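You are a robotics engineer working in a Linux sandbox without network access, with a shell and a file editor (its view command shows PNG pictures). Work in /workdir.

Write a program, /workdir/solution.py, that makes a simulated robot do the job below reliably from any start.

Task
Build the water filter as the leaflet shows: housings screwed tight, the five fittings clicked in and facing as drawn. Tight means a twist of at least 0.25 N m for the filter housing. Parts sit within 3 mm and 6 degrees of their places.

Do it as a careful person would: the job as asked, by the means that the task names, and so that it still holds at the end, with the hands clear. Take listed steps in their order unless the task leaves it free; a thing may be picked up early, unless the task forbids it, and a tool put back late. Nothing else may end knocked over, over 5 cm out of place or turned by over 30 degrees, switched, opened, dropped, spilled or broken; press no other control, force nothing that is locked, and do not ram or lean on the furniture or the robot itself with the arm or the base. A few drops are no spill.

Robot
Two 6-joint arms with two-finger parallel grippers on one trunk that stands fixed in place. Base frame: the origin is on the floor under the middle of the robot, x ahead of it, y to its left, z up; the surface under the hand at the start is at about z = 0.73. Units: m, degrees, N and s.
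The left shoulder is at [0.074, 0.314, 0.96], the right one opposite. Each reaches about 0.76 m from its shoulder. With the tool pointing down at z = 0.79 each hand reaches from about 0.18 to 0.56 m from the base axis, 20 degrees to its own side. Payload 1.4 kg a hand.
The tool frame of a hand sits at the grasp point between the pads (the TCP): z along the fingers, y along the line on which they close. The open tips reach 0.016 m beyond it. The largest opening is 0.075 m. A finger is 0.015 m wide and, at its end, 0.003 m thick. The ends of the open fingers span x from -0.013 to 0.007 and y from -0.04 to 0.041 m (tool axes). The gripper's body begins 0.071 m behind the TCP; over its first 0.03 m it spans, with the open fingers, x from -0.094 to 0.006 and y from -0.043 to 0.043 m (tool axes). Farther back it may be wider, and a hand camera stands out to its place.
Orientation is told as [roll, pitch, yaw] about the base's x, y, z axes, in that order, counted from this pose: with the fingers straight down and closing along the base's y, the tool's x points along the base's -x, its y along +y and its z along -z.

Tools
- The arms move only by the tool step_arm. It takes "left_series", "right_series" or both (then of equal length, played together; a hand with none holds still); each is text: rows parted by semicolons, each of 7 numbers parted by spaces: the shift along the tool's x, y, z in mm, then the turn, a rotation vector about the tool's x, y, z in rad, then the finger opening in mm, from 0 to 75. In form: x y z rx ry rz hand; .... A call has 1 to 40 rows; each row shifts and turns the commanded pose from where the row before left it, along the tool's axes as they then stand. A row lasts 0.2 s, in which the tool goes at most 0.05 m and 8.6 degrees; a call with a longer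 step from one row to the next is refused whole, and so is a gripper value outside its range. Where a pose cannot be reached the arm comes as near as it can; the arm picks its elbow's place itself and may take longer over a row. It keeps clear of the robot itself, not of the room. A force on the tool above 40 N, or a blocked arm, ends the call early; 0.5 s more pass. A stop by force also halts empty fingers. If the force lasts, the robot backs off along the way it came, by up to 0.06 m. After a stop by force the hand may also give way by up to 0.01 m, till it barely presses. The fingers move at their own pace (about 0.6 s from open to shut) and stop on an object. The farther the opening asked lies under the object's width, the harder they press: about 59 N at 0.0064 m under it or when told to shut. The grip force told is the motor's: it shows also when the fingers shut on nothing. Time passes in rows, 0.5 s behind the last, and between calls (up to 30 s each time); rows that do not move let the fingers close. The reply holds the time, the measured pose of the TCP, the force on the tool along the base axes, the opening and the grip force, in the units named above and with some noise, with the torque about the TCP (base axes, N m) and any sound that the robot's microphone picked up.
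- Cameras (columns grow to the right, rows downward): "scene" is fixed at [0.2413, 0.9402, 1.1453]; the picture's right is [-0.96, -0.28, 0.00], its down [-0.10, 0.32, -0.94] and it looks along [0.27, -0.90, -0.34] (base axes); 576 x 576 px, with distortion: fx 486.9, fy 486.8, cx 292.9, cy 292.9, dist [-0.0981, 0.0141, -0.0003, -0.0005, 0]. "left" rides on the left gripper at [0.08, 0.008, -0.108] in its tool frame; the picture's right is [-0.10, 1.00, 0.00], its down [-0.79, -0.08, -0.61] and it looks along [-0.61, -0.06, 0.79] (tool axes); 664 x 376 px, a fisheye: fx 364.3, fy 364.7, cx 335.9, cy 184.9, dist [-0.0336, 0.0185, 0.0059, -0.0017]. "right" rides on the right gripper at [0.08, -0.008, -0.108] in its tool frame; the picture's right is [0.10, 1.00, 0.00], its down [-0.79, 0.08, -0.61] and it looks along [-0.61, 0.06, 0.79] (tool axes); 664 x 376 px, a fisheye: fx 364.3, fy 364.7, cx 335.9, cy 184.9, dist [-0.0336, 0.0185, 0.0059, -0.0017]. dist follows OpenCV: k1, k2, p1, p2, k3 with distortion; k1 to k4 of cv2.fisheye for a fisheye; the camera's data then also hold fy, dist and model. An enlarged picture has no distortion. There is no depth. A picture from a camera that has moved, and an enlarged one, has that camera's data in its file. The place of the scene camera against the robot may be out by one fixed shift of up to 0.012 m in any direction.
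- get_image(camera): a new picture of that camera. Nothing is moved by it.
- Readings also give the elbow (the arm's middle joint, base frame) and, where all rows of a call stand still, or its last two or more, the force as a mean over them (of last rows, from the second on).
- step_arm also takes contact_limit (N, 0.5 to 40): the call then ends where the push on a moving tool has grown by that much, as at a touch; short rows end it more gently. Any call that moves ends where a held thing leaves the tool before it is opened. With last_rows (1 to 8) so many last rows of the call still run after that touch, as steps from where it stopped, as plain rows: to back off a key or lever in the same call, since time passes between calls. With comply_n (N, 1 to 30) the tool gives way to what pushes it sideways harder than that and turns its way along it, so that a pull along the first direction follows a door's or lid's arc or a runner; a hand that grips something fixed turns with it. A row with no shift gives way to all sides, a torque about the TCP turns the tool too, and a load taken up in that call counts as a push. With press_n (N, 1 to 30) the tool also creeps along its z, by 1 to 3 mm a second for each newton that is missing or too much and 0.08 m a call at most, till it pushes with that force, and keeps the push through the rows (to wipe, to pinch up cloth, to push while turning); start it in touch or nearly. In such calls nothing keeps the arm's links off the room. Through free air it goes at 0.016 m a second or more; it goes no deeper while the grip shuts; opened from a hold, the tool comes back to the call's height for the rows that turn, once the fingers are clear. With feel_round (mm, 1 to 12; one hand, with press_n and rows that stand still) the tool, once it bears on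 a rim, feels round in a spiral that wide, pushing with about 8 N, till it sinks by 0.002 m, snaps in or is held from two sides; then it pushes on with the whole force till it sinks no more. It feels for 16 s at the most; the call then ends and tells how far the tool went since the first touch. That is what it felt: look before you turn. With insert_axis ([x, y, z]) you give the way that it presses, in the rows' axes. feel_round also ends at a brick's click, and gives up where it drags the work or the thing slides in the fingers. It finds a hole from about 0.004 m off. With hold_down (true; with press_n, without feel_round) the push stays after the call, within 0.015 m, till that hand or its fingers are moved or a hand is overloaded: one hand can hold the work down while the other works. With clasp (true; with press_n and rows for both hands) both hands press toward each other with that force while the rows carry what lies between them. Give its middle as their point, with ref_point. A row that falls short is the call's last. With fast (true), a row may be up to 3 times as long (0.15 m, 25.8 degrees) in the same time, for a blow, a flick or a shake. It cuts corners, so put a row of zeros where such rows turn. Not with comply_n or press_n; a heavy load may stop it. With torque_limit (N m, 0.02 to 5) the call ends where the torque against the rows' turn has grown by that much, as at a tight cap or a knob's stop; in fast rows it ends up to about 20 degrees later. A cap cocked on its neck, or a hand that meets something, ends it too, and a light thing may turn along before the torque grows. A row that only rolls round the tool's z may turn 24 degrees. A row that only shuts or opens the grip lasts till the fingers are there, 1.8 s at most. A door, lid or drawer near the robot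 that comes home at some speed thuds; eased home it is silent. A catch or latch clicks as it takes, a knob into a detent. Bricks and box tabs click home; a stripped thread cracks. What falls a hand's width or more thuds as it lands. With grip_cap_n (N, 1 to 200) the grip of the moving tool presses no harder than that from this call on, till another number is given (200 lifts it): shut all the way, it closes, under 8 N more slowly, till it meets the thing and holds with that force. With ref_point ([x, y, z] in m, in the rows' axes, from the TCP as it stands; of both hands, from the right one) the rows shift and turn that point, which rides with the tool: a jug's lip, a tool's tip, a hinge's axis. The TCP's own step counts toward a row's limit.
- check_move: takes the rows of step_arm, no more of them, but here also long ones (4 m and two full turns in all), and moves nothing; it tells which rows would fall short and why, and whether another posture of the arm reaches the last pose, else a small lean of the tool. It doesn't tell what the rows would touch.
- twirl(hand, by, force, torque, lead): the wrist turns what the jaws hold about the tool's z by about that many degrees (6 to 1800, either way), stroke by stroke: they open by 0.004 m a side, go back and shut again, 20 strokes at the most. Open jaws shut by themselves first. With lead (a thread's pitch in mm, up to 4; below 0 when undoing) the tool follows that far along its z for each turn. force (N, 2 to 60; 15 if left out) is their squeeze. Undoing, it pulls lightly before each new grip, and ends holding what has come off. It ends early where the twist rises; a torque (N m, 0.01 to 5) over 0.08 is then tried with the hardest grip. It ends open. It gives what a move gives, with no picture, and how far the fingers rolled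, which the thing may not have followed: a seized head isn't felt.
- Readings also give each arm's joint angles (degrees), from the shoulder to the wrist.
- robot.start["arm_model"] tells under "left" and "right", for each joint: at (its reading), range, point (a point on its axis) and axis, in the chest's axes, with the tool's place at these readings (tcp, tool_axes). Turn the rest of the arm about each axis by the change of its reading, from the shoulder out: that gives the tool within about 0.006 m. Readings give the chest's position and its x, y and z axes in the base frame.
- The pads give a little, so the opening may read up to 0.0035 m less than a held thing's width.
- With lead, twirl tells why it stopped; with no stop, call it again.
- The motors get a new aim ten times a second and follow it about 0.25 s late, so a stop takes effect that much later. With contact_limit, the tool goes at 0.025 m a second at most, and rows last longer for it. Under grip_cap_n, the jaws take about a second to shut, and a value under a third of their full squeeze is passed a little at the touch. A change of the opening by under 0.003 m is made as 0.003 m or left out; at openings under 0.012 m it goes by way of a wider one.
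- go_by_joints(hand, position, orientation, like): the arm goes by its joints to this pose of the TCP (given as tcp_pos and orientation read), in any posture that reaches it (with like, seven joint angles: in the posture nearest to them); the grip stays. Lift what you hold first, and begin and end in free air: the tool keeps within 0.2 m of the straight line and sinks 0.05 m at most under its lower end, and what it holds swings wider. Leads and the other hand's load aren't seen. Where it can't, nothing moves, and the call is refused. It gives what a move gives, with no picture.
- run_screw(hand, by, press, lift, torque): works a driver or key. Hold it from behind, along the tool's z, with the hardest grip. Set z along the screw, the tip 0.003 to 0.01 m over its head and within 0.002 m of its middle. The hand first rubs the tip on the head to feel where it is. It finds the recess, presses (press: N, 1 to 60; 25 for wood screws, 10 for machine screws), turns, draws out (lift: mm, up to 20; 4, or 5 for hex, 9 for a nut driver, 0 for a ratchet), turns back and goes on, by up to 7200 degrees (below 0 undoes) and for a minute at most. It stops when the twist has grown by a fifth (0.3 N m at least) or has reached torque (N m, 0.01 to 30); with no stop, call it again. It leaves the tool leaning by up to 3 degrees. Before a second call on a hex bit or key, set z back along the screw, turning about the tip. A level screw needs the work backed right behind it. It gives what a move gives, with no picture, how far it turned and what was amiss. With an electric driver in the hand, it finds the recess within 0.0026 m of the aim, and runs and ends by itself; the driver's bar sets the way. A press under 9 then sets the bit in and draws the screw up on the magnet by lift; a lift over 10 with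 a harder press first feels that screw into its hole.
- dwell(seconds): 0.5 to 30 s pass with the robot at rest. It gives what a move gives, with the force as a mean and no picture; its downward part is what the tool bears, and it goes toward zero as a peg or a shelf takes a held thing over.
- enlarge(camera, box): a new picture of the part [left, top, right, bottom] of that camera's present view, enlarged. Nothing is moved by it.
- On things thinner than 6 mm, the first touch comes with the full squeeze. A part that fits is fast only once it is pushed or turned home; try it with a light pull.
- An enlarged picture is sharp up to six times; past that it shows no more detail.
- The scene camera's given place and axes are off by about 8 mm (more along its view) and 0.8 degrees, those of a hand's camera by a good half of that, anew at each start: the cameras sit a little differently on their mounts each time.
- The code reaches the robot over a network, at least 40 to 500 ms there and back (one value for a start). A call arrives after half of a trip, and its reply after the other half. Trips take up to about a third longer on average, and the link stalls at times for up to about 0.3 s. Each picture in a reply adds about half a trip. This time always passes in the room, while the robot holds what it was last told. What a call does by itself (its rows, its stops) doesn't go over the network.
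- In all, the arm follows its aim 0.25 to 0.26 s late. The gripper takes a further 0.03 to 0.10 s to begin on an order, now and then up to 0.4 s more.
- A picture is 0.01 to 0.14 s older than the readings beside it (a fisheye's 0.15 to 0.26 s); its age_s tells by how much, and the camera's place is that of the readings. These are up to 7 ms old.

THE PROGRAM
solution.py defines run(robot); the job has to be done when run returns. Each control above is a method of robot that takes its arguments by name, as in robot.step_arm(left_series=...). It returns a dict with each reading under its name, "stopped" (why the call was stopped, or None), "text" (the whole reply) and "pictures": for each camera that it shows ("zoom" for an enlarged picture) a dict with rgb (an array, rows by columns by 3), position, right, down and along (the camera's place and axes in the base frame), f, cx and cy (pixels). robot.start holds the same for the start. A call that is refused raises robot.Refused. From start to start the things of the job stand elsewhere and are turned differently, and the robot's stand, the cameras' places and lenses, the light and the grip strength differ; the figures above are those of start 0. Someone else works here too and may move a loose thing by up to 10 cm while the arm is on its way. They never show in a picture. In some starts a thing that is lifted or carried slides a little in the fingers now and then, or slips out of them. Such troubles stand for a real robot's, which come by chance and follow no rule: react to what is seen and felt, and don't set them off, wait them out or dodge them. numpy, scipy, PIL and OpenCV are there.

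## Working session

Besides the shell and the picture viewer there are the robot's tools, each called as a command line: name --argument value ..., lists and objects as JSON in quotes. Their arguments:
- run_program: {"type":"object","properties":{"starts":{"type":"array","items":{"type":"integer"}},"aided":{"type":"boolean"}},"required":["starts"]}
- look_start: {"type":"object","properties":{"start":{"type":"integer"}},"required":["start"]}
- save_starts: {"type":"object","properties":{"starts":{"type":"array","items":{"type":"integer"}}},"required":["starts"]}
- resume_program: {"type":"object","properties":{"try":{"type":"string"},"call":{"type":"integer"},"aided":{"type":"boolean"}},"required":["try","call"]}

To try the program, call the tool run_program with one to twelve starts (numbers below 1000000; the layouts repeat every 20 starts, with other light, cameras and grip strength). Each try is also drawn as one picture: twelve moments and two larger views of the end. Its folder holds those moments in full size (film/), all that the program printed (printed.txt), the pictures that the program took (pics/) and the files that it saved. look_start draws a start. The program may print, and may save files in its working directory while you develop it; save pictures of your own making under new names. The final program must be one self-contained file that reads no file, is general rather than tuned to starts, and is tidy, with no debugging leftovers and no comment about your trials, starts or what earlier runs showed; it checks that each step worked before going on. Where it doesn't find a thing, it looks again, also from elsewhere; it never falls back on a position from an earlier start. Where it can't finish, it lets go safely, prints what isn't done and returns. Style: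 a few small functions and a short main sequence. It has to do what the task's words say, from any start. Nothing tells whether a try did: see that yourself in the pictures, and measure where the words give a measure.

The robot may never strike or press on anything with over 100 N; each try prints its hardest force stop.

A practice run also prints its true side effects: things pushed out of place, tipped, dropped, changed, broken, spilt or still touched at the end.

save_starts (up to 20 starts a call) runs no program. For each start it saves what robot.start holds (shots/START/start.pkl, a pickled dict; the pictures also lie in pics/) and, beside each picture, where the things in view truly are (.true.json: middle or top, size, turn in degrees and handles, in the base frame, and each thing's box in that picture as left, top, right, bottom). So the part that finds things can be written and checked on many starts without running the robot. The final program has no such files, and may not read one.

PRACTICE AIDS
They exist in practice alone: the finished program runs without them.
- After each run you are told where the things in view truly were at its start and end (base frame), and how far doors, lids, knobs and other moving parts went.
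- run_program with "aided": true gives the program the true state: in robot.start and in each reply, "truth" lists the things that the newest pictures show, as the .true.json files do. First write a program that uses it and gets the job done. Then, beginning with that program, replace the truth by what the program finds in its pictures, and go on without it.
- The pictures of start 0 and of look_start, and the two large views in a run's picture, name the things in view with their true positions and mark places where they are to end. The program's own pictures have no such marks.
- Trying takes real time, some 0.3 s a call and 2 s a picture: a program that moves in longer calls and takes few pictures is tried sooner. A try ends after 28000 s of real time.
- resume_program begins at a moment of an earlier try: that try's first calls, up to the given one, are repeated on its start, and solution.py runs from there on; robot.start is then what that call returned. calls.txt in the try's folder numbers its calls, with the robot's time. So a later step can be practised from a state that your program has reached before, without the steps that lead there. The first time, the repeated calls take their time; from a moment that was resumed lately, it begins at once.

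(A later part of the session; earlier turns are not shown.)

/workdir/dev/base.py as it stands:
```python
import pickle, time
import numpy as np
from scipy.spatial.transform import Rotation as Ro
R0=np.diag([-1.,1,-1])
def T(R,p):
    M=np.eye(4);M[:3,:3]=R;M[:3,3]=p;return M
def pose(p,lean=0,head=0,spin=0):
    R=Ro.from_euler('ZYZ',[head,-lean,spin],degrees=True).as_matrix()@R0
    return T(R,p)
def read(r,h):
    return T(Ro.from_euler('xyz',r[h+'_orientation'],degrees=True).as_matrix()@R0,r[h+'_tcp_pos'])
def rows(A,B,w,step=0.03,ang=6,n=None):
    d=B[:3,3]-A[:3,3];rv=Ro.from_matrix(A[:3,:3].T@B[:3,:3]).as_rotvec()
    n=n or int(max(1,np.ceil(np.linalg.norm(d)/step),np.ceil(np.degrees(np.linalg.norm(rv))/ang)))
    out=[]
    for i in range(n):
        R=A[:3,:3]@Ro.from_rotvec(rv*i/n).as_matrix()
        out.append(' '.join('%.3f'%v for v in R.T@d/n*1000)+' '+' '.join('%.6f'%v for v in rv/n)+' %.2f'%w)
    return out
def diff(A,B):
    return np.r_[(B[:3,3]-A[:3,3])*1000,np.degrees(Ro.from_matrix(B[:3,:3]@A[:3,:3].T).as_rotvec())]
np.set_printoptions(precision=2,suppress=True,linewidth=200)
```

View /tmp/m.png

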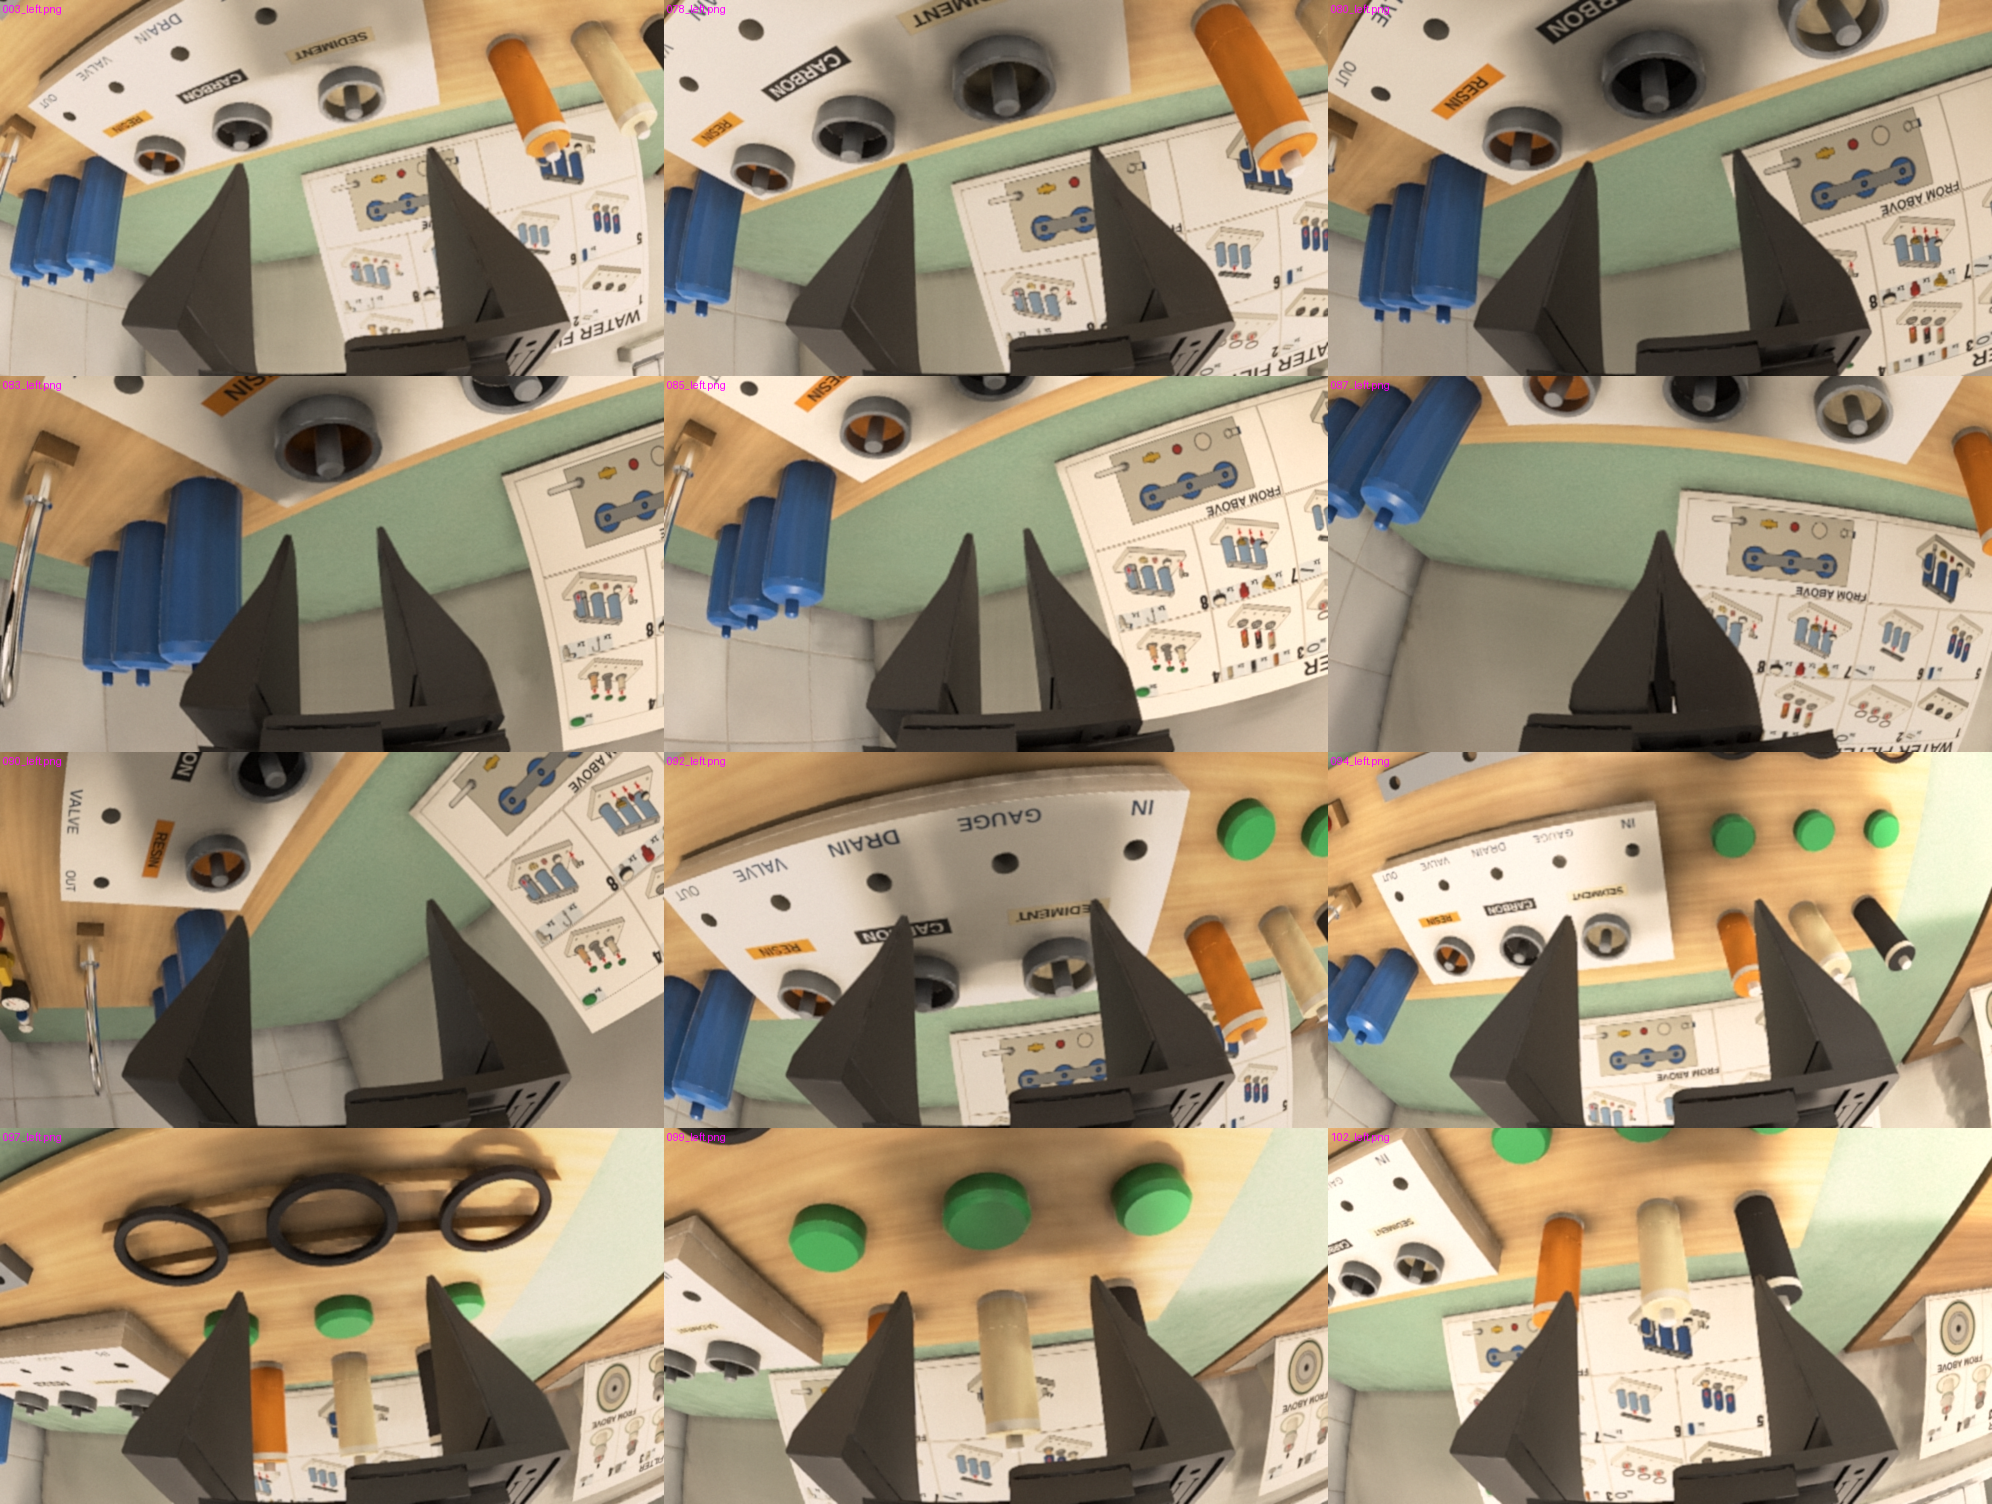

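```bash
cd /workdir; cat > /tmp/k.py <<'E'
import sys;sys.path.insert(0,'dev')
from base import *
from scipy.optimize import least_squares
D=pickle.load(open('runs/005_start0/log.pkl','rb'));L=D['log']
def Rx(a):return Ro.from_rotvec([a,0,0]).as_matrix()
def Ry(a):return Ro.from_rotvec([0,a,0]).as_matrix()
def Rz(a):return Ro.from_rotvec([0,0,a]).as_matrix()
def fk(q,h,g):
    s=1 if h=='left' else -1
    M=T(Rz(-s*q[0]),[g[0],s*g[1],g[2]])@T(Ry(q[1]),[g[3],0,0])@T(Ry(q[2]),[0,0,g[4]])@T(Ry(q[3]),[g[5],0,g[6]])@T(Rz(0),[0,0,0])
    M=M@T(Rx(s*(q[4]-np.pi/2)*g[11]),[0,g[10],g[7]])@T(Rz(-s*q[5]*g[12]),[0,0,0])@T(np.eye(3),[g[9],g[13],g[8]])
    return M
best=None
for s1 in(1,-1):
  for s2 in (1,-1):
    def f(g):
        g=np.r_[g[:11],s1,s2,g[11]];o=[]
        for e in L[:4]+L[60:]:
            h=e['h'];q=np.radians(np.delete(e['r'][h+'_joint angles'],2))
            o+=list(diff(fk(q,h,g),read(e['r'],h))*[1,1,1,5,5,5])
        return o
    s=least_squares(f,[.06,.3,.96,.02,.264,-.06,.245,.0737,.1666,.0445,0,0]);print(s1,s2,np.sqrt(np.mean(s.fun**2)),np.round(s.x*1000,2))
    if best is None or s.cost<best[0]:best=(s.cost,np.r_[s.x[:11],s1,s2,s.x[11]])
g=best[1]
def ik(M,h,q):
    return least_squares(lambda q:diff(fk(q,h,g),M)*[1,1,1,5,5,5],q).x
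prev=None
for e in L:
    h=e['h'];q=np.radians(np.delete(e['r'][h+'_joint angles'],2))
    qc=ik(e['cmd'],h,q);qm=ik(read(e['r'],h),h,q)
    if prev is not None and (e['tag']=='v' or e['tag'][:3] in('ax0','sti')):print(h[0],e['tag'],np.degrees(qm).round(0) if e['tag']=='v' else '','moved',np.degrees(qm-prev),'err',np.degrees(qm-qc))
    prev=qm
E
python3 /tmp/k.py; ls -l --time-style=full-iso runs/005_start0/{solution.py,log.pkl,film.png} solution.py
```

```text
1 1 10.745084559905616 [  59.84  299.95  960.54   22.23  263.54  -59.09  243.33  408.15 -167.79   44.02   -0.1     0.17]
1 -1 68.11536869203796 [  49.56  301.43  925.35  -19.88  270.15  -62.22  246.8   362.08 -133.24   -9.99  -14.11   14.56]
-1 1 0.2510381595395059 [ 59.99 299.95 960.09  20.37 263.79 -60.02 244.81  73.49 166.81  44.13  -0.18   0.24]
-1 -1 67.30725721206747 [ 49.63 301.36 924.27 -21.55 270.63 -62.99 247.9   93.61 134.89 -10.19 -13.74  14.2 ]
l still  moved [ 0.05 -0.08  0.13 -0.15 -0.01 -0.05] err [-0.16 -0.78  0.9   0.11  0.26  0.4 ]
l still  moved [ 0.01  0.03 -0.04  0.02  0.    0.01] err [-0.16 -0.75  0.85  0.12  0.27  0.41]
l ax0 +1  moved [-0.01  0.39 -0.62  0.02 -0.03 -0.11] err [-0.08 -0.77  0.89 -0.1   0.28  0.38]
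l ax0 +1  moved [-0.    0.39 -0.8   0.12  0.12 -0.02] err [ 0.01 -0.8   0.76 -0.22  0.44  0.45]
l ax0 +1  moved [-0.05  0.55 -0.73 -0.03 -0.05 -0.15] err [ 0.04 -0.67  0.7  -0.5   0.43  0.38]
l ax0 +1  moved [-0.07  0.37 -0.66  0.18 -0.02 -0.07] err [ 0.06 -0.72  0.72 -0.56  0.44  0.39]
l ax0 +1  moved [-0.11  0.38 -0.72  0.24 -0.04 -0.11] err [ 0.03 -0.76  0.68 -0.58  0.44  0.37]
l ax0 -1  moved [ 0.17  0.02 -0.01 -0.01  0.03  0.06] err [ 0.11 -0.32 -0.01 -0.34  0.43  0.35]
l ax0 -1  moved [ 0.01 -0.07  0.43 -0.06 -0.02  0.02] err [ 0.03  0.03 -0.26 -0.14  0.37  0.29]
l ax0 -1  moved [ 0.03 -0.07  0.27 -0.01 -0.14 -0.05] err [-0.02  0.39 -0.66  0.09  0.19  0.15]
l ax0 -1  moved [ 0.07 -0.03  0.79 -0.05  0.07  0.09] err [-0.04  0.77 -0.54  0.29  0.22  0.17]
l ax0 -1  moved [-0.   -0.24  0.66 -0.13 -0.07 -0.08] err [-0.13  0.95 -0.53  0.4   0.12  0.  ]
l ax0 -1  moved [ 0.02 -0.51  0.77 -0.36  0.02  0.02] err [-0.2   0.85 -0.41  0.28  0.1  -0.06]
l ax0 -1  moved [ 0.06 -0.38  0.61 -0.13  0.02  0.06] err [-0.23  0.87 -0.45  0.38  0.08 -0.09]
l ax0 -1  moved [ 0.09 -0.4   0.73 -0.32  0.09 -0.01] err [-0.24  0.88 -0.36  0.29  0.13 -0.18]
l ax0 -1  moved [-0.02 -0.48  0.69 -0.22 -0.11 -0.02] err [-0.35  0.81 -0.31  0.3  -0.02 -0.29]
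l ax0 -1  moved [ 0.17 -0.27  0.39 -0.13 -0.01 -0.02] err [-0.27  0.95 -0.54  0.39 -0.07 -0.4 ]
l ax0 +1  moved [-0.    0.01  0.01 -0.02 -0.   -0.  ] err [-0.18  0.55  0.1   0.15 -0.03 -0.31]
l ax0 +1  moved [-0.02  0.01  0.   -0.01  0.03  0.07] err [-0.11  0.16  0.74 -0.09  0.04 -0.16]
l ax0 +1  moved [-0.03  0.05 -0.51  0.16  0.01 -0.04] err [-0.05 -0.2   0.87 -0.16  0.09 -0.11]
l ax0 +1  moved [-0.02  0.04 -0.76  0.02 -0.    0.05] err [ 0.03 -0.57  0.76 -0.38  0.13  0.02]
l ax0 +1  moved [-0.07  0.21 -0.54  0.03 -0.   -0.07] err [ 0.05 -0.77  0.87 -0.59  0.16  0.03]
l v [18. 50. 68. 37. 91.  3.] moved [ -2.62  16.93 -18.91   1.02  -0.85  -2.4 ] err [ 0.35 -1.21  1.33 -0.71  0.28  0.31]
l v [26. 59. 50. 45. 91.  1.] moved [  7.71   9.73 -18.29   8.42  -0.79  -1.44] err [-0.11 -1.24  1.38 -0.83  0.27  0.53]
l v [33. 71. 28. 50. 91.  3.] moved [  7.48  11.55 -21.48   4.85   0.72   1.3 ] err [-0.1  -1.43  1.47 -0.86 -0.31 -0.28]
l v [26. 53. 49. 48. 91.  1.] moved [ -6.97 -17.75  20.91  -2.38  -0.57  -1.6 ] err [ 0.38  0.93 -0.37 -0.56  0.34  0.24]
l v [24. 52. 53. 47. 90. 28.] moved [-2.45 -1.64  3.69 -0.96 -1.2  27.27] err [ 0.39  1.05 -0.53  0.58  0.37 -0.36]
l v [ 28.  51.  53.  47.  91. -27.] moved [  4.24  -0.19  -0.18  -0.18   1.59 -55.15] err [-0.29  0.68 -0.42  0.24 -0.5   0.23]
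l v [23. 51. 68. 52. 94. 22.] moved [-4.98 -0.6  15.24  5.31  3.11 48.73] err [ 0.32  0.6  -0.52 -0.34  0.43 -0.58]
l v [13. 42. 55. 83. 90. 13.] moved [ -9.76  -8.45 -12.28  31.36  -3.82  -8.64] err [ 0.32  0.77  0.89 -0.53  0.45  0.22]
l v [ -8.  17. 131.   8.  87.  -7.] moved [-21.2  -25.1   75.1  -75.45  -3.57 -20.49] err [ 0.5   0.52 -0.7   0.64  0.43  0.34]
l v [ -7.  33. 105.  17.  87.  -6.] moved [  1.34  15.97 -25.92   8.93   0.16   1.09] err [-0.22 -0.74  0.55 -0.29 -0.27 -0.45]
l v [-6. 27. 92. 37. 87. -6.] moved [  0.1   -6.32 -12.36  20.29   0.06   0.1 ] err [-0.2   0.88  0.71 -0.45 -0.25 -0.42]
l v [-5. 49. 57. 48. 88. -5.] moved [  1.2   22.44 -35.1   11.     0.44   1.16] err [-0.17 -1.04  1.21 -0.65 -0.3  -0.32]
l v [-8. 15. 83. 81. 90. -8.] moved [ -3.01 -34.09  25.87  33.37   2.01  -3.34] err [ 0.23  0.68 -0.39 -0.53 -0.44  0.23]
r v [-0. 15. 87. 69. 90. -0.] moved [  7.96  -0.43   3.65 -12.68   0.22   8.17] err [-0.3  -0.39  0.43  0.26 -0.22 -0.1 ]
r v [  6.  27. 101.  48.  89.   6.] moved [  5.86  12.08  14.67 -21.01  -0.29   5.84] err [-0.62 -2.35 -1.47 -0.15 -0.51 -0.44]
r v [ 12.  24. 110.  43.  94. -63.] moved [  6.21  -2.96   8.58  -5.11   4.07 -68.75] err [-2.34 -0.   -1.06 -2.39  3.56  2.89]
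r v [16. 15. 96. 56. 94. 15.] moved [  4.4   -9.3  -14.42  13.6    0.28  78.52] err [-0.24  0.65  0.75 -0.56 -0.35 -0.37]
r v [ 9. 20. 90. 41. 95.  8.] moved [ -7.19   5.22  -5.51 -15.31   0.71  -7.59] err [ 0.34 -0.46  0.49  0.52  0.25  0.43]
r v [ 7. 43. 60. 46. 94.  7.] moved [ -1.69  23.5  -30.02   5.22  -0.69  -1.38] err [ 0.31 -0.95  0.98 -0.69  0.38  0.48]
r v [25. 30. 72. 48. 93.  5.] moved [ 17.23 -12.94  11.84   2.18  -1.2   -1.82] err [-0.38  1.11 -0.22 -0.37  0.22  0.48]
r v [28. 56. 43. 51. 92.  3.] moved [  3.37  25.46 -29.34   2.92  -0.75  -1.28] err [-0.41 -1.19  2.02 -1.22  0.27  0.59]
r v [34. 74. 19. 76. 92.  9.] moved [  6.55  17.76 -23.69  24.81  -0.12   5.81] err [-0.38 -3.49  5.04 -3.15  0.09 -0.42]
r v [47. 55. 61. 56. 94. 22.] moved [ 12.59 -18.67  42.34 -19.95   1.73  12.37] err [-0.28  1.42 -0.93  1.02 -0.26 -0.38]
r v [33. 19. 78. 75. 95. 32.] moved [-13.67 -35.72  16.9   19.25   1.74  10.74] err [ 0.06  0.9   0.51 -0.35 -0.21 -0.54]
-rw-r--r-- 1 agent agent  1227671 1970-01-01 00:00:00.000000000 +0000 runs/005_start0/film.png
-rw-r--r-- 1 agent agent 21407707 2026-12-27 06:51:49.347424612 +0000 runs/005_start0/log.pkl
-rw-r--r-- 1 agent agent     2857 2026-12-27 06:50:46.649139785 +0000 runs/005_start0/solution.py
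-rw-r--r-- 1 agent agent     2857 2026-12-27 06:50:32.451428066 +0000 solution.py
```

```bash
cd /workdir
cat > dev/vis.py <<'E'
import cv2
import numpy as np
from scipy.spatial.transform import Rotation

# ---------------------------------------------------------------- frames (mm, degrees)


def frame(position=(0, 0, 0), turn=(0, 0, 0)):
    """A 4x4 pose from a position and a rotation vector."""
    pose = np.eye(4)
    pose[:3, :3] = Rotation.from_rotvec(turn, degrees=True).as_matrix()
    pose[:3, 3] = position
    return pose


def carry(pose, points):
    return np.asarray(points, float) @ pose[:3, :3].T + pose[:3, 3]


def inverse(pose):
    return np.linalg.inv(pose)


def nudged(pose, step):
    """The pose shifted by step[:3] and turned about its own origin by step[3:], in outer axes."""
    moved = frame(turn=step[3:]) @ pose
    moved[:3, 3] = pose[:3, 3] + step[:3]
    return moved


def between(start, end):
    """The step for which nudged(start, step) is end."""
    turn = Rotation.from_matrix(end[:3, :3] @ start[:3, :3].T).as_rotvec(degrees=True)
    return np.r_[end[:3, 3] - start[:3, 3], turn]


# ---------------------------------------------------------------- shapes


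class Shape:
    """The edges that a thing shows, and the convex solids with which it hides others."""

    def __init__(self):
        self.edges = np.zeros((0, 6))
        self.flanks = []
        self.solids = []

    def line(self, a, b, spacing=4):
        a, b = np.array(a, float), np.array(b, float)
        length = np.linalg.norm(b - a)
        count = max(1, int(length / spacing))
        points = a + np.outer((np.arange(count) + 0.5) / count, b - a)
        self.edges = np.vstack([self.edges, np.hstack([points, np.tile((b - a) / length, (count, 1))])])
        return self

    def loop(self, corners, spacing=4):
        for a, b in zip(corners, np.roll(corners, 1, axis=0)):
            self.line(a, b, spacing)
        return self

    def circle(self, radius, z, at=np.eye(4)):
        angle = np.linspace(0, 2 * np.pi, int(np.clip(2 * radius, 16, 48)), endpoint=False)
        c, s, zero = np.cos(angle), np.sin(angle), 0 * angle
        points = carry(at, np.c_[radius * c, radius * s, zero + z])
        self.edges = np.vstack([self.edges, np.hstack([points, np.c_[-s, c, zero] @ at[:3, :3].T])])
        return self

    def box(self, low, high, spacing=4):
        (x0, y0, z0), (x1, y1, z1) = low, high
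        plan = [(x0, y0), (x1, y0), (x1, y1), (x0, y1)]
        for z in (z0, z1):
            self.loop([(x, y, z) for x, y in plan], spacing)
        for x, y in plan:
            self.line((x, y, z0), (x, y, z1), spacing)
        self.solids.append((np.c_[np.vstack([np.eye(3), -np.eye(3)]), np.r_[high, np.negative(low)]], None))
        return self

    def turned(self, profile, bore=0, at=np.eye(4)):
        """A solid of revolution from its (radius, z) outline, bottom to top."""
        for radius, z in profile:
            self.circle(radius, z, at)
        for (r0, z0), (r1, z1) in zip(profile, profile[1:]):
            if z1 > z0:
                self.flanks.append((r0, z0, r1, z1, at))
                hollow = cone_planes(bore + 1, z0 - 9, bore + 1, z1 + 9, at) if bore else None
                self.solids.append((cone_planes(r0, z0, r1, z1, at), hollow))
        if bore:
            self.circle(bore, profile[0][1], at).circle(bore, profile[-1][1], at)
        return self

    def outline(self, eye):
        """Edge points with their directions, the flanks' included, as seen from eye."""
        found = [self.edges]
        for r0, z0, r1, z1, at in self.flanks:
            x, y, z = carry(inverse(at), eye)
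            cosine = (r0 + (r1 - r0) * (z - z0) / (z1 - z0)) / max(np.hypot(x, y), 1e-6)
            if abs(cosine) < 1 and z1 - z0 > 3:
                for angle in np.arctan2(y, x) + np.arccos(cosine) * np.array([1, -1]):
                    out = np.array([np.cos(angle), np.sin(angle), 0])
                    ends = carry(at, [out * r0 + (0, 0, z0), out * r1 + (0, 0, z1)])
                    found.append(Shape().line(*ends, spacing=3).edges)
        return np.vstack(found)

    def hides(self, points, eye, margin=-0.4):
        """Which points lie behind this shape, grown by margin."""
        hidden = np.zeros(len(points), bool)
        for planes, hollow in self.solids:
            enter, leave = crossing(planes, points, eye, margin)
            enter, leave = np.maximum(enter, 0), np.minimum(leave, 1)
            struck = enter < leave
            if hollow is not None:
                start, end = crossing(hollow, points, eye, -margin - 1)
                struck &= (start > enter) | (end < leave)
            hidden |= struck
        return hidden


def cone_planes(r0, z0, r1, z1, at):
    angle = np.linspace(0, 2 * np.pi, 24, endpoint=False)
    slope = (r1 - r0) / (z1 - z0)
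    sides = np.c_[np.cos(angle), np.sin(angle), np.full(24, -slope), np.full(24, r0 - slope * z0)]
    planes = np.vstack([sides / np.hypot(1, slope), [0, 0, 1, z1], [0, 0, -1, -z0]])
    normals = planes[:, :3] @ at[:3, :3].T
    return np.c_[normals, planes[:, 3] + normals @ at[:3, 3]]


def crossing(planes, points, eye, margin):
    """Where the rays from the points to the eye enter and leave a convex solid (0 to 1)."""
    room = planes[:, 3] + margin - points @ planes[:, :3].T
    rate = (eye - points) @ planes[:, :3].T
    share = room / np.where(np.abs(rate) < 1e-9, 1e-9, rate)
    return np.where(rate < 0, share, -np.inf).max(1), np.where(rate >= 0, share, np.inf).min(1)


# ---------------------------------------------------------------- pictures


class Picture:
    def __init__(self, data):
        self.data = data
        self.told = np.eye(4)
        self.told[:3] = np.c_[data["right"], data["down"], data["along"], np.multiply(data["position"], 1000)]
        self.told[:3, :3] = Rotation.from_matrix(self.told[:3, :3]).as_matrix()
        self.pose = self.told.copy()
        self.rgb = cv2.GaussianBlur(np.asarray(data["rgb"], np.float32), (0, 0), 0.7)
        self.tone = np.log(self.rgb + 25)

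    def project(self, points):
        """Pixels of points that are given in the camera's own frame."""
        data = self.data
        side = np.maximum(np.hypot(points[..., 0], points[..., 1]), 1e-9)
        if data.get("model") == "fisheye":
            angle = np.arctan2(side, points[..., 2])
            out = angle * np.polyval(np.r_[data["dist"][::-1], 1], np.minimum(angle, 1.3) ** 2)
        else:
            out = side / np.maximum(points[..., 2], 1e-3)
        return points[..., :2] * (out / side)[..., None] * (data["f"], data.get("fy", data["f"])) + (data["cx"], data["cy"])

    def within(self, pixels, border=3):
        return np.all((pixels > border) & (pixels < np.array(self.rgb.shape[1::-1]) - 1 - border), axis=-1)


def sample(image, pixels):
    flat = pixels.reshape(len(pixels), -1, 2).astype(np.float32)
    values = cv2.remap(image, flat[..., 0], flat[..., 1], cv2.INTER_LINEAR, borderMode=cv2.BORDER_REPLICATE)
    return values.reshape(pixels.shape[:-1] + image.shape[2:])


def visible_edges(picture, shape, pose, blockers=()):
    """The shape's edges that show when it has this pose in the camera's frame; blockers are (shape, pose, margin)."""
    eye = inverse(pose)[:3, 3]
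    edges = shape.outline(eye)
    edges = edges[picture.within(picture.project(carry(pose, edges[:, :3])))]
    edges = edges[~shape.hides(edges[:, :3], eye)]
    for other, place, margin in blockers:
        edges = edges[~other.hides(carry(inverse(place) @ pose, edges[:, :3]), inverse(place)[:3, 3], margin)]
    return edges


def pixels_and_normals(picture, edges, pose):
    pixels = picture.project(carry(pose, edges[:, :3]))
    along = picture.project(carry(pose, edges[:, :3] + 0.1 * edges[:, 3:])) - pixels
    along /= np.maximum(np.linalg.norm(along, axis=1, keepdims=True), 1e-9)
    return pixels, along[:, ::-1] * (-1, 1)


def nearest_edges(picture, pixels, normals, reach):
    """For each pixel, how far along its normal the picture has an edge, and how clear that is (0 to 1)."""
    offsets = np.arange(-reach - 1.5, reach + 1.6, 0.5)
    line = pixels[:, None] + offsets[:, None] * normals[:, None]
    aside = 1.2 * normals[:, None, ::-1] * (1, -1)
    tone = sum(sample(picture.tone, line + k * aside) for k in (-1, 0, 1)) / 3
    steep = np.linalg.norm(tone[:, 2:] - tone[:, :-2], axis=2)
    before, middle, after = steep[:, :-2], steep[:, 1:-1], steep[:, 2:]
    clear = middle ** 2 / (middle ** 2 + 0.05 ** 2)
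    merit = (middle >= before) * (middle >= after) * clear * middle ** 0.3 * np.exp(-(offsets[2:-2] / reach) ** 2)
    pick = np.arange(len(pixels)), merit.argmax(1)
    fine = (after[pick] - before[pick]) / np.maximum(2 * middle[pick] - before[pick] - after[pick], 1e-6)
    return offsets[2:-2][pick[1]] + 0.25 * np.clip(fine, -1, 1), clear[pick] * (merit[pick] > 0)


def fit(sights, spread, start=None, reaches=(8, 6, 4, 3, 2, 2, 2)):
    """Lay edges onto pictures. Each sight is (picture, edges, pose_of), where pose_of(x) is the edges' pose in
    the camera's frame for the unknowns x, which are expected within spread of zero. Returns x, its covariance
    and, for each sight, the share of the edges that were met."""
    spread = np.asarray(spread, float)
    x = np.zeros(len(spread)) if start is None else np.array(start, float)
    for reach in reaches:
        normal, right, shares = np.diag(spread ** -2), -x * spread ** -2, []
        for picture, edges, pose_of in sights:
            if not len(edges):
                shares.append(0.0)
                continue
            pixels, normals = pixels_and_normals(picture, edges, pose_of(x))
            slopes = np.array([((picture.project(carry(pose_of(x + step), edges[:, :3])) - pixels) * normals).sum(1)
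                               for step in 0.01 * np.eye(len(x))]).T / 0.01
            miss, clear = nearest_edges(picture, pixels, normals, reach)
            weight = clear * picture.within(pixels) / (1 + (2.5 * miss / reach) ** 2)
            normal += slopes.T @ (slopes * weight[:, None])
            right += slopes.T @ (weight * miss)
            shares.append(np.mean((clear > 0.3) & (np.abs(miss) < 1.2)))
        x = x + np.linalg.solve(normal, right)
    return x, np.linalg.inv(normal), shares


def edge_map(picture, blur):
    """Edge strength for each of eight normal directions."""
    dx, dy = (cv2.Sobel(picture.tone, cv2.CV_32F, i, 1 - i) / 8 for i in (1, 0))
    total = (dx ** 2 + dy ** 2).sum(2)
    maps = []
    for angle in np.arange(8) * np.pi / 8:
        power = ((dx * np.cos(angle) + dy * np.sin(angle)) ** 2).sum(2)
        strength = ((power / (total + 1e-9)) ** 4 * total / (total + 0.05 ** 2)).astype(np.float32)
        maps.append(cv2.GaussianBlur(strength, (0, 0), blur) - cv2.GaussianBlur(strength, (0, 0), 4 * blur))
    return np.array(maps)


def edge_scores(picture, edges, poses, blur=2):
    """How well the edges lie on the picture's for each of many poses in the camera's frame."""
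    maps = edge_map(picture, blur)
    scores = []
    for batch in np.array_split(poses, 1 + len(poses) * len(edges) // 200000):
        points = edges[:, :3] @ batch[:, :3, :3].transpose(0, 2, 1) + batch[:, None, :3, 3]
        pixels = picture.project(points)
        along = picture.project(points + edges[:, 3:] @ batch[:, :3, :3].transpose(0, 2, 1)) - pixels
        way = np.round(np.arctan2(along[..., 0], -along[..., 1]) * 8 / np.pi).astype(int) % 8
        inside = picture.within(pixels)
        column, row = np.moveaxis(np.round(pixels * inside[..., None]).astype(int), -1, 0)
        scores.append((maps[way, row, column] * inside).mean(1))
    return np.concatenate(scores)
E
cat > dev/dbg.py <<'E'
import sys,json,pickle,glob,os
sys.path.insert(0,'/workdir/dev')
import numpy as np,cv2
from PIL import Image
np.set_printoptions(precision=2,suppress=True,linewidth=200)
def loadpic(path):
    j=json.load(open(path[:-4]+'.json'));j['rgb']=np.array(Image.open(path).convert('RGB'))
    for k in('position','right','down','along','dist'):
        if k in j:j[k]=np.array(j[k],float)
    return j
def draw(pic,pixsets,scale=2,flip=False):
    im=cv2.resize(np.ascontiguousarray(pic.data['rgb']),None,fx=scale,fy=scale,interpolation=cv2.INTER_CUBIC)
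    cols=[(255,0,255),(0,255,255),(255,255,0),(255,0,0),(0,255,0)]
    for i,p in enumerate(pixsets):
        for u in p:
            cv2.circle(im,tuple(np.round(((u+.5)*scale-.5)*16).astype(int).tolist()),14,cols[i%5],-1,cv2.LINE_AA,4)
    return im[::-1,::-1].copy() if flip else im
def sheet(ims,cols,out='/tmp/m.png',maxw=2000):
    h=max(i.shape[0] for i in ims);w=max(i.shape[1] for i in ims)
    M=np.zeros((h*((len(ims)+cols-1)//cols),w*cols,3),np.uint8)
    for k,i in enumerate(ims):M[h*(k//cols):h*(k//cols)+i.shape[0],w*(k%cols):w*(k%cols)+i.shape[1]]=i
    im=Image.fromarray(M);im.thumbnail((maxw,maxw),Image.LANCZOS);im.save(out)
E
cat > dev/geo.py <<'E'
from vis import *
G=dict(bx=75,by=145,bh=30,px=-43,p1=60,p2=122,pr=6.1,cx=37,cy=85,co=23,ci=19.5,ch=13,cc=1,sr=5,sh=24,sc=1.5,lx0=-13,lx1=-1,lw=27,
 rr=28.5,ri=23.5,kr=20,kh=11,kt=17,tr=17,th=92,tp=5,hr=27.5,hh=115,ht=21,hz=120,hp=5,ar=6.6,ox0=335,ox1=665,oy0=-378,oy1=485,X=530,Y=55)
def base(g):
    s=Shape().box((-g['bx'],-g['by'],-g['bh']),(g['bx'],g['by'],0),5)
    for y in(g['p2'],g['p1'],0,-g['p1'],-g['p2']):s.circle(g['pr'],0,frame((g['px'],y,0)))
    for y in(g['cy'],0,-g['cy']):
        at=frame((g['cx'],y,0))
        s.turned([(g['co'],0),(g['co'],g['ch'])],g['ci'],at).turned([(g['sr'],0),(g['sr'],g['sh']-g['sc']),(g['sr']-g['sc'],g['sh'])],0,at)
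        s.loop([(g['lx0'],y-g['lw'],0),(g['lx1'],y-g['lw'],0),(g['lx1'],y+g['lw'],0),(g['lx0'],y+g['lw'],0)])
    return s
def scene(g):
    o=[(base(g),frame((g['X'],g['Y'],775)))]
    o.append((Shape().loop([(g['ox0'],g['oy0'],0),(g['ox1'],g['oy0'],0),(g['ox1'],g['oy1'],0),(g['ox0'],g['oy1'],0)],10),frame((0,0,745))))
    ring=Shape().turned([(g['rr'],0),(g['rr'],5)],g['ri'])
    cap=Shape().turned([(g['kr'],0),(g['kr'],g['kh']),(g['kt'],15)])
    cart=Shape().turned([(g['tr'],0),(g['tr'],g['th']),(g['tp'],g['th']),(g['tp'],102)])
    hous=Shape().turned([(g['hr'],0),(g['hr'],g['hh']),(g['ht'],g['hz']),(g['hp'],g['hz']),(g['hp'],132)])
    brace=Shape().box((-14,-105,0),(14,105,12))
    for y in(-85,0,85):brace.circle(g['ar'],12,frame((0,y,0)))
    o+=[(ring,frame((395,y,753)))for y in(267,345,423)]+[(cap,frame((495,y,745)))for y in(265,345,425)]+[(cart,frame((595,y,745)))for y in(265,345,425)]+[(hous,frame((595,y,745)))for y in(-155,-240,-325)]+[(brace,frame((380,55,745)))]
    return o
def world_edges(pic,sc,extra=()):
    W=inverse(pic.pose);out=[]
    for i,(s,p) in enumerate(sc):
        e=visible_edges(pic,s,W@p,[(a,W@b,0.5) for j,(a,b) in enumerate(sc) if j!=i and j!=1]+list(extra))
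        out.append(np.c_[carry(p,e[:,:3]),e[:,3:]@p[:3,:3].T])
    return np.vstack(out)
E
cat > /tmp/v1.py <<'E'
import sys;sys.path.insert(0,'/workdir/dev')
from dbg import *
from geo import *
import time
D=pickle.load(open('runs/005_start0/log.pkl','rb'));L=[e for e in D['log'] if 'pic' in e]
sc=scene(G);ims=[]
for e in L:
    t=time.time()
    p=Picture(e['pic']);E=world_edges(p,sc)
    p0=p.project(carry(inverse(p.pose),E[:,:3]))
    grid=np.array([(0,0,0,a,b,c) for a in np.arange(-7,7.1,.7) for b in np.arange(-7,7.1,.7) for c in (-4,-2,0,2,4)])
    poses=np.array([inverse(p.pose@frame(turn=g[3:])) for g in grid])
    sco=edge_scores(p,E[::3],poses,3);p.pose=inverse(poses[sco.argmax()])
    for it in range(2):
        E=world_edges(p,sc);P=p.pose
        x,C,sh=fit([(p,E,lambda x:inverse(nudged(P,x)))],[10,10,10,3,3,3],reaches=(12,10,8,6,4,3,2,2) if it==0 else (4,3,2,2));p.pose=nudged(P,x)
    tcp=np.eye(4);tcp[:3,:3]=Rotation.from_euler('xyz',e['r'][e['h']+'_orientation'],degrees=True).as_matrix()@np.diag([-1,1,-1]);tcp[:3,3]=np.array(e['r'][e['h']+'_tcp_pos'])*1000
    print(e['h'][0],len(E),'%.2f'%sh[0],between(p.told,p.pose),between(tcp,p.pose@inverse(p.told)@tcp)[:3],np.sqrt(np.diag(C))[:3],'%.1f'%(time.time()-t))
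    ims.append(draw(p,[p.project(carry(inverse(p.pose),E[:,:3]))],1.5))
sheet([ims[i] for i in(0,2,7,10,18,22)],2)
E
python3 /tmp/v1.py
```

```text
l 1733 0.72 [-6.14 -2.26 -4.47  1.74 -2.35  0.95] [-3.03  1.52 -0.83] [0.18 0.13 0.23] 0.9
l 1163 0.62 [-6.77 -4.8  -4.77  1.61 -2.13  0.69] [-4.08 -1.73 -1.55] [0.15 0.11 0.17] 0.7
l 1194 0.66 [-6.55 -2.67 -4.3   1.46 -2.73  1.03] [-2.73  0.79 -0.59] [0.16 0.1  0.13] 0.7
l 905 0.62 [-5.94 -2.73 -4.26  1.16 -2.6   1.18] [-2.32  0.43 -0.88] [0.19 0.11 0.17] 0.6
l 923 0.75 [-7.79 -4.06 -2.92  1.62 -2.45  1.05] [-4.57 -0.59  0.17] [0.32 0.16 0.37] 0.6
l 900 0.51 [-7.43 -4.47 -5.74  1.03 -2.41  0.76] [-4.86 -1.87 -0.99] [0.28 0.21 0.3 ] 0.6
l 1034 0.47 [-5.4  -1.66 -0.22  1.43 -2.22  1.2 ] [-1.23  1.57  0.79] [0.35 0.19 0.33] 0.7
l 1569 0.66 [-7.15 -5.61 -5.33  2.26 -2.38 -0.25] [-3.48 -2.52 -1.44] [0.11 0.12 0.16] 0.8
l 2262 0.75 [-6.05 -5.97 -3.33  2.66 -2.03 -0.57] [-2.29 -1.8  -0.71] [0.32 0.2  0.22] 1.0
l 1987 0.63 [-5.63 -5.37 -1.35  2.5  -0.73  0.78] [-4.74 -1.02 -0.12] [0.08 0.1  0.13] 0.9
l 1134 0.62 [-6.45 -4.01 -2.61  2.38 -1.26  1.11] [-5.    0.82 -0.25] [0.11 0.16 0.16] 0.7
l 1143 0.66 [-6.24 -3.94 -3.79  2.49 -1.39  0.92] [-4.56  0.76 -1.22] [0.28 0.25 0.29] 0.7
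l 548 0.73 [-6.97 -4.62 -3.32  2.52 -1.62  0.89] [-5.17 -0.12 -0.24] [0.24 0.24 0.23] 0.5
l 2868 0.75 [-4.85 -3.41 -0.89  2.79 -1.58 -0.53] [-1.99  0.99  1.05] [0.42 0.24 0.36] 1.1
r 1885 0.63 [-3.48 13.21  9.18  0.03  3.03 -3.55] [-8.2   7.4   4.17] [0.54 0.37 0.39] 0.8
r 1142 0.61 [ 0.67 11.29  7.98 -0.46  2.69 -3.6 ] [-3.78  5.09  3.92] [0.4  0.39 0.33] 0.7
r 701 0.35 [-10.79   1.27  -4.28  -2.61   0.82  -4.75] [-6.53 -5.85 -7.85] [0.58 0.38 0.54] 0.6
r 1979 0.64 [-0.69  7.66  5.25 -0.69  2.94 -2.93] [-4.92  1.38 -0.06] [0.37 0.26 0.36] 0.9
r 1283 0.64 [-6.28 13.44  3.02  0.05  2.88 -2.98] [-8.91  7.14 -3.1 ] [0.36 0.28 0.33] 0.7
r 664 0.56 [-4.24 11.86  2.75  0.26  2.68 -2.49] [-6.55  6.75 -2.99] [0.32 0.26 0.3 ] 0.5
r 2032 0.72 [-5.75  3.03  1.92 -0.85  3.36 -2.98] [-6.82 -3.72 -5.39] [0.28 0.15 0.24] 0.9
r 1422 0.75 [-6.92 -0.68 -0.71 -1.08  3.43 -2.9 ] [-7.44 -7.34 -8.39] [0.2  0.12 0.16] 0.7
r 1861 0.27 [ 2.58 -1.22  9.01 -6.87  6.52 -1.38] [ -7.69 -15.1   -5.51] [0.26 0.16 0.25] 0.8
r 2220 0.36 [ 0.68  8.84  4.32  0.12 -5.01 -2.9 ] [10.68  4.56 12.12] [0.14 0.19 0.22] 1.0
r 2834 0.66 [ 1.23  8.07  5.53 -2.53  2.5  -2.87] [-2.74 -0.9   1.2 ] [0.34 0.26 0.34] 1.2
```

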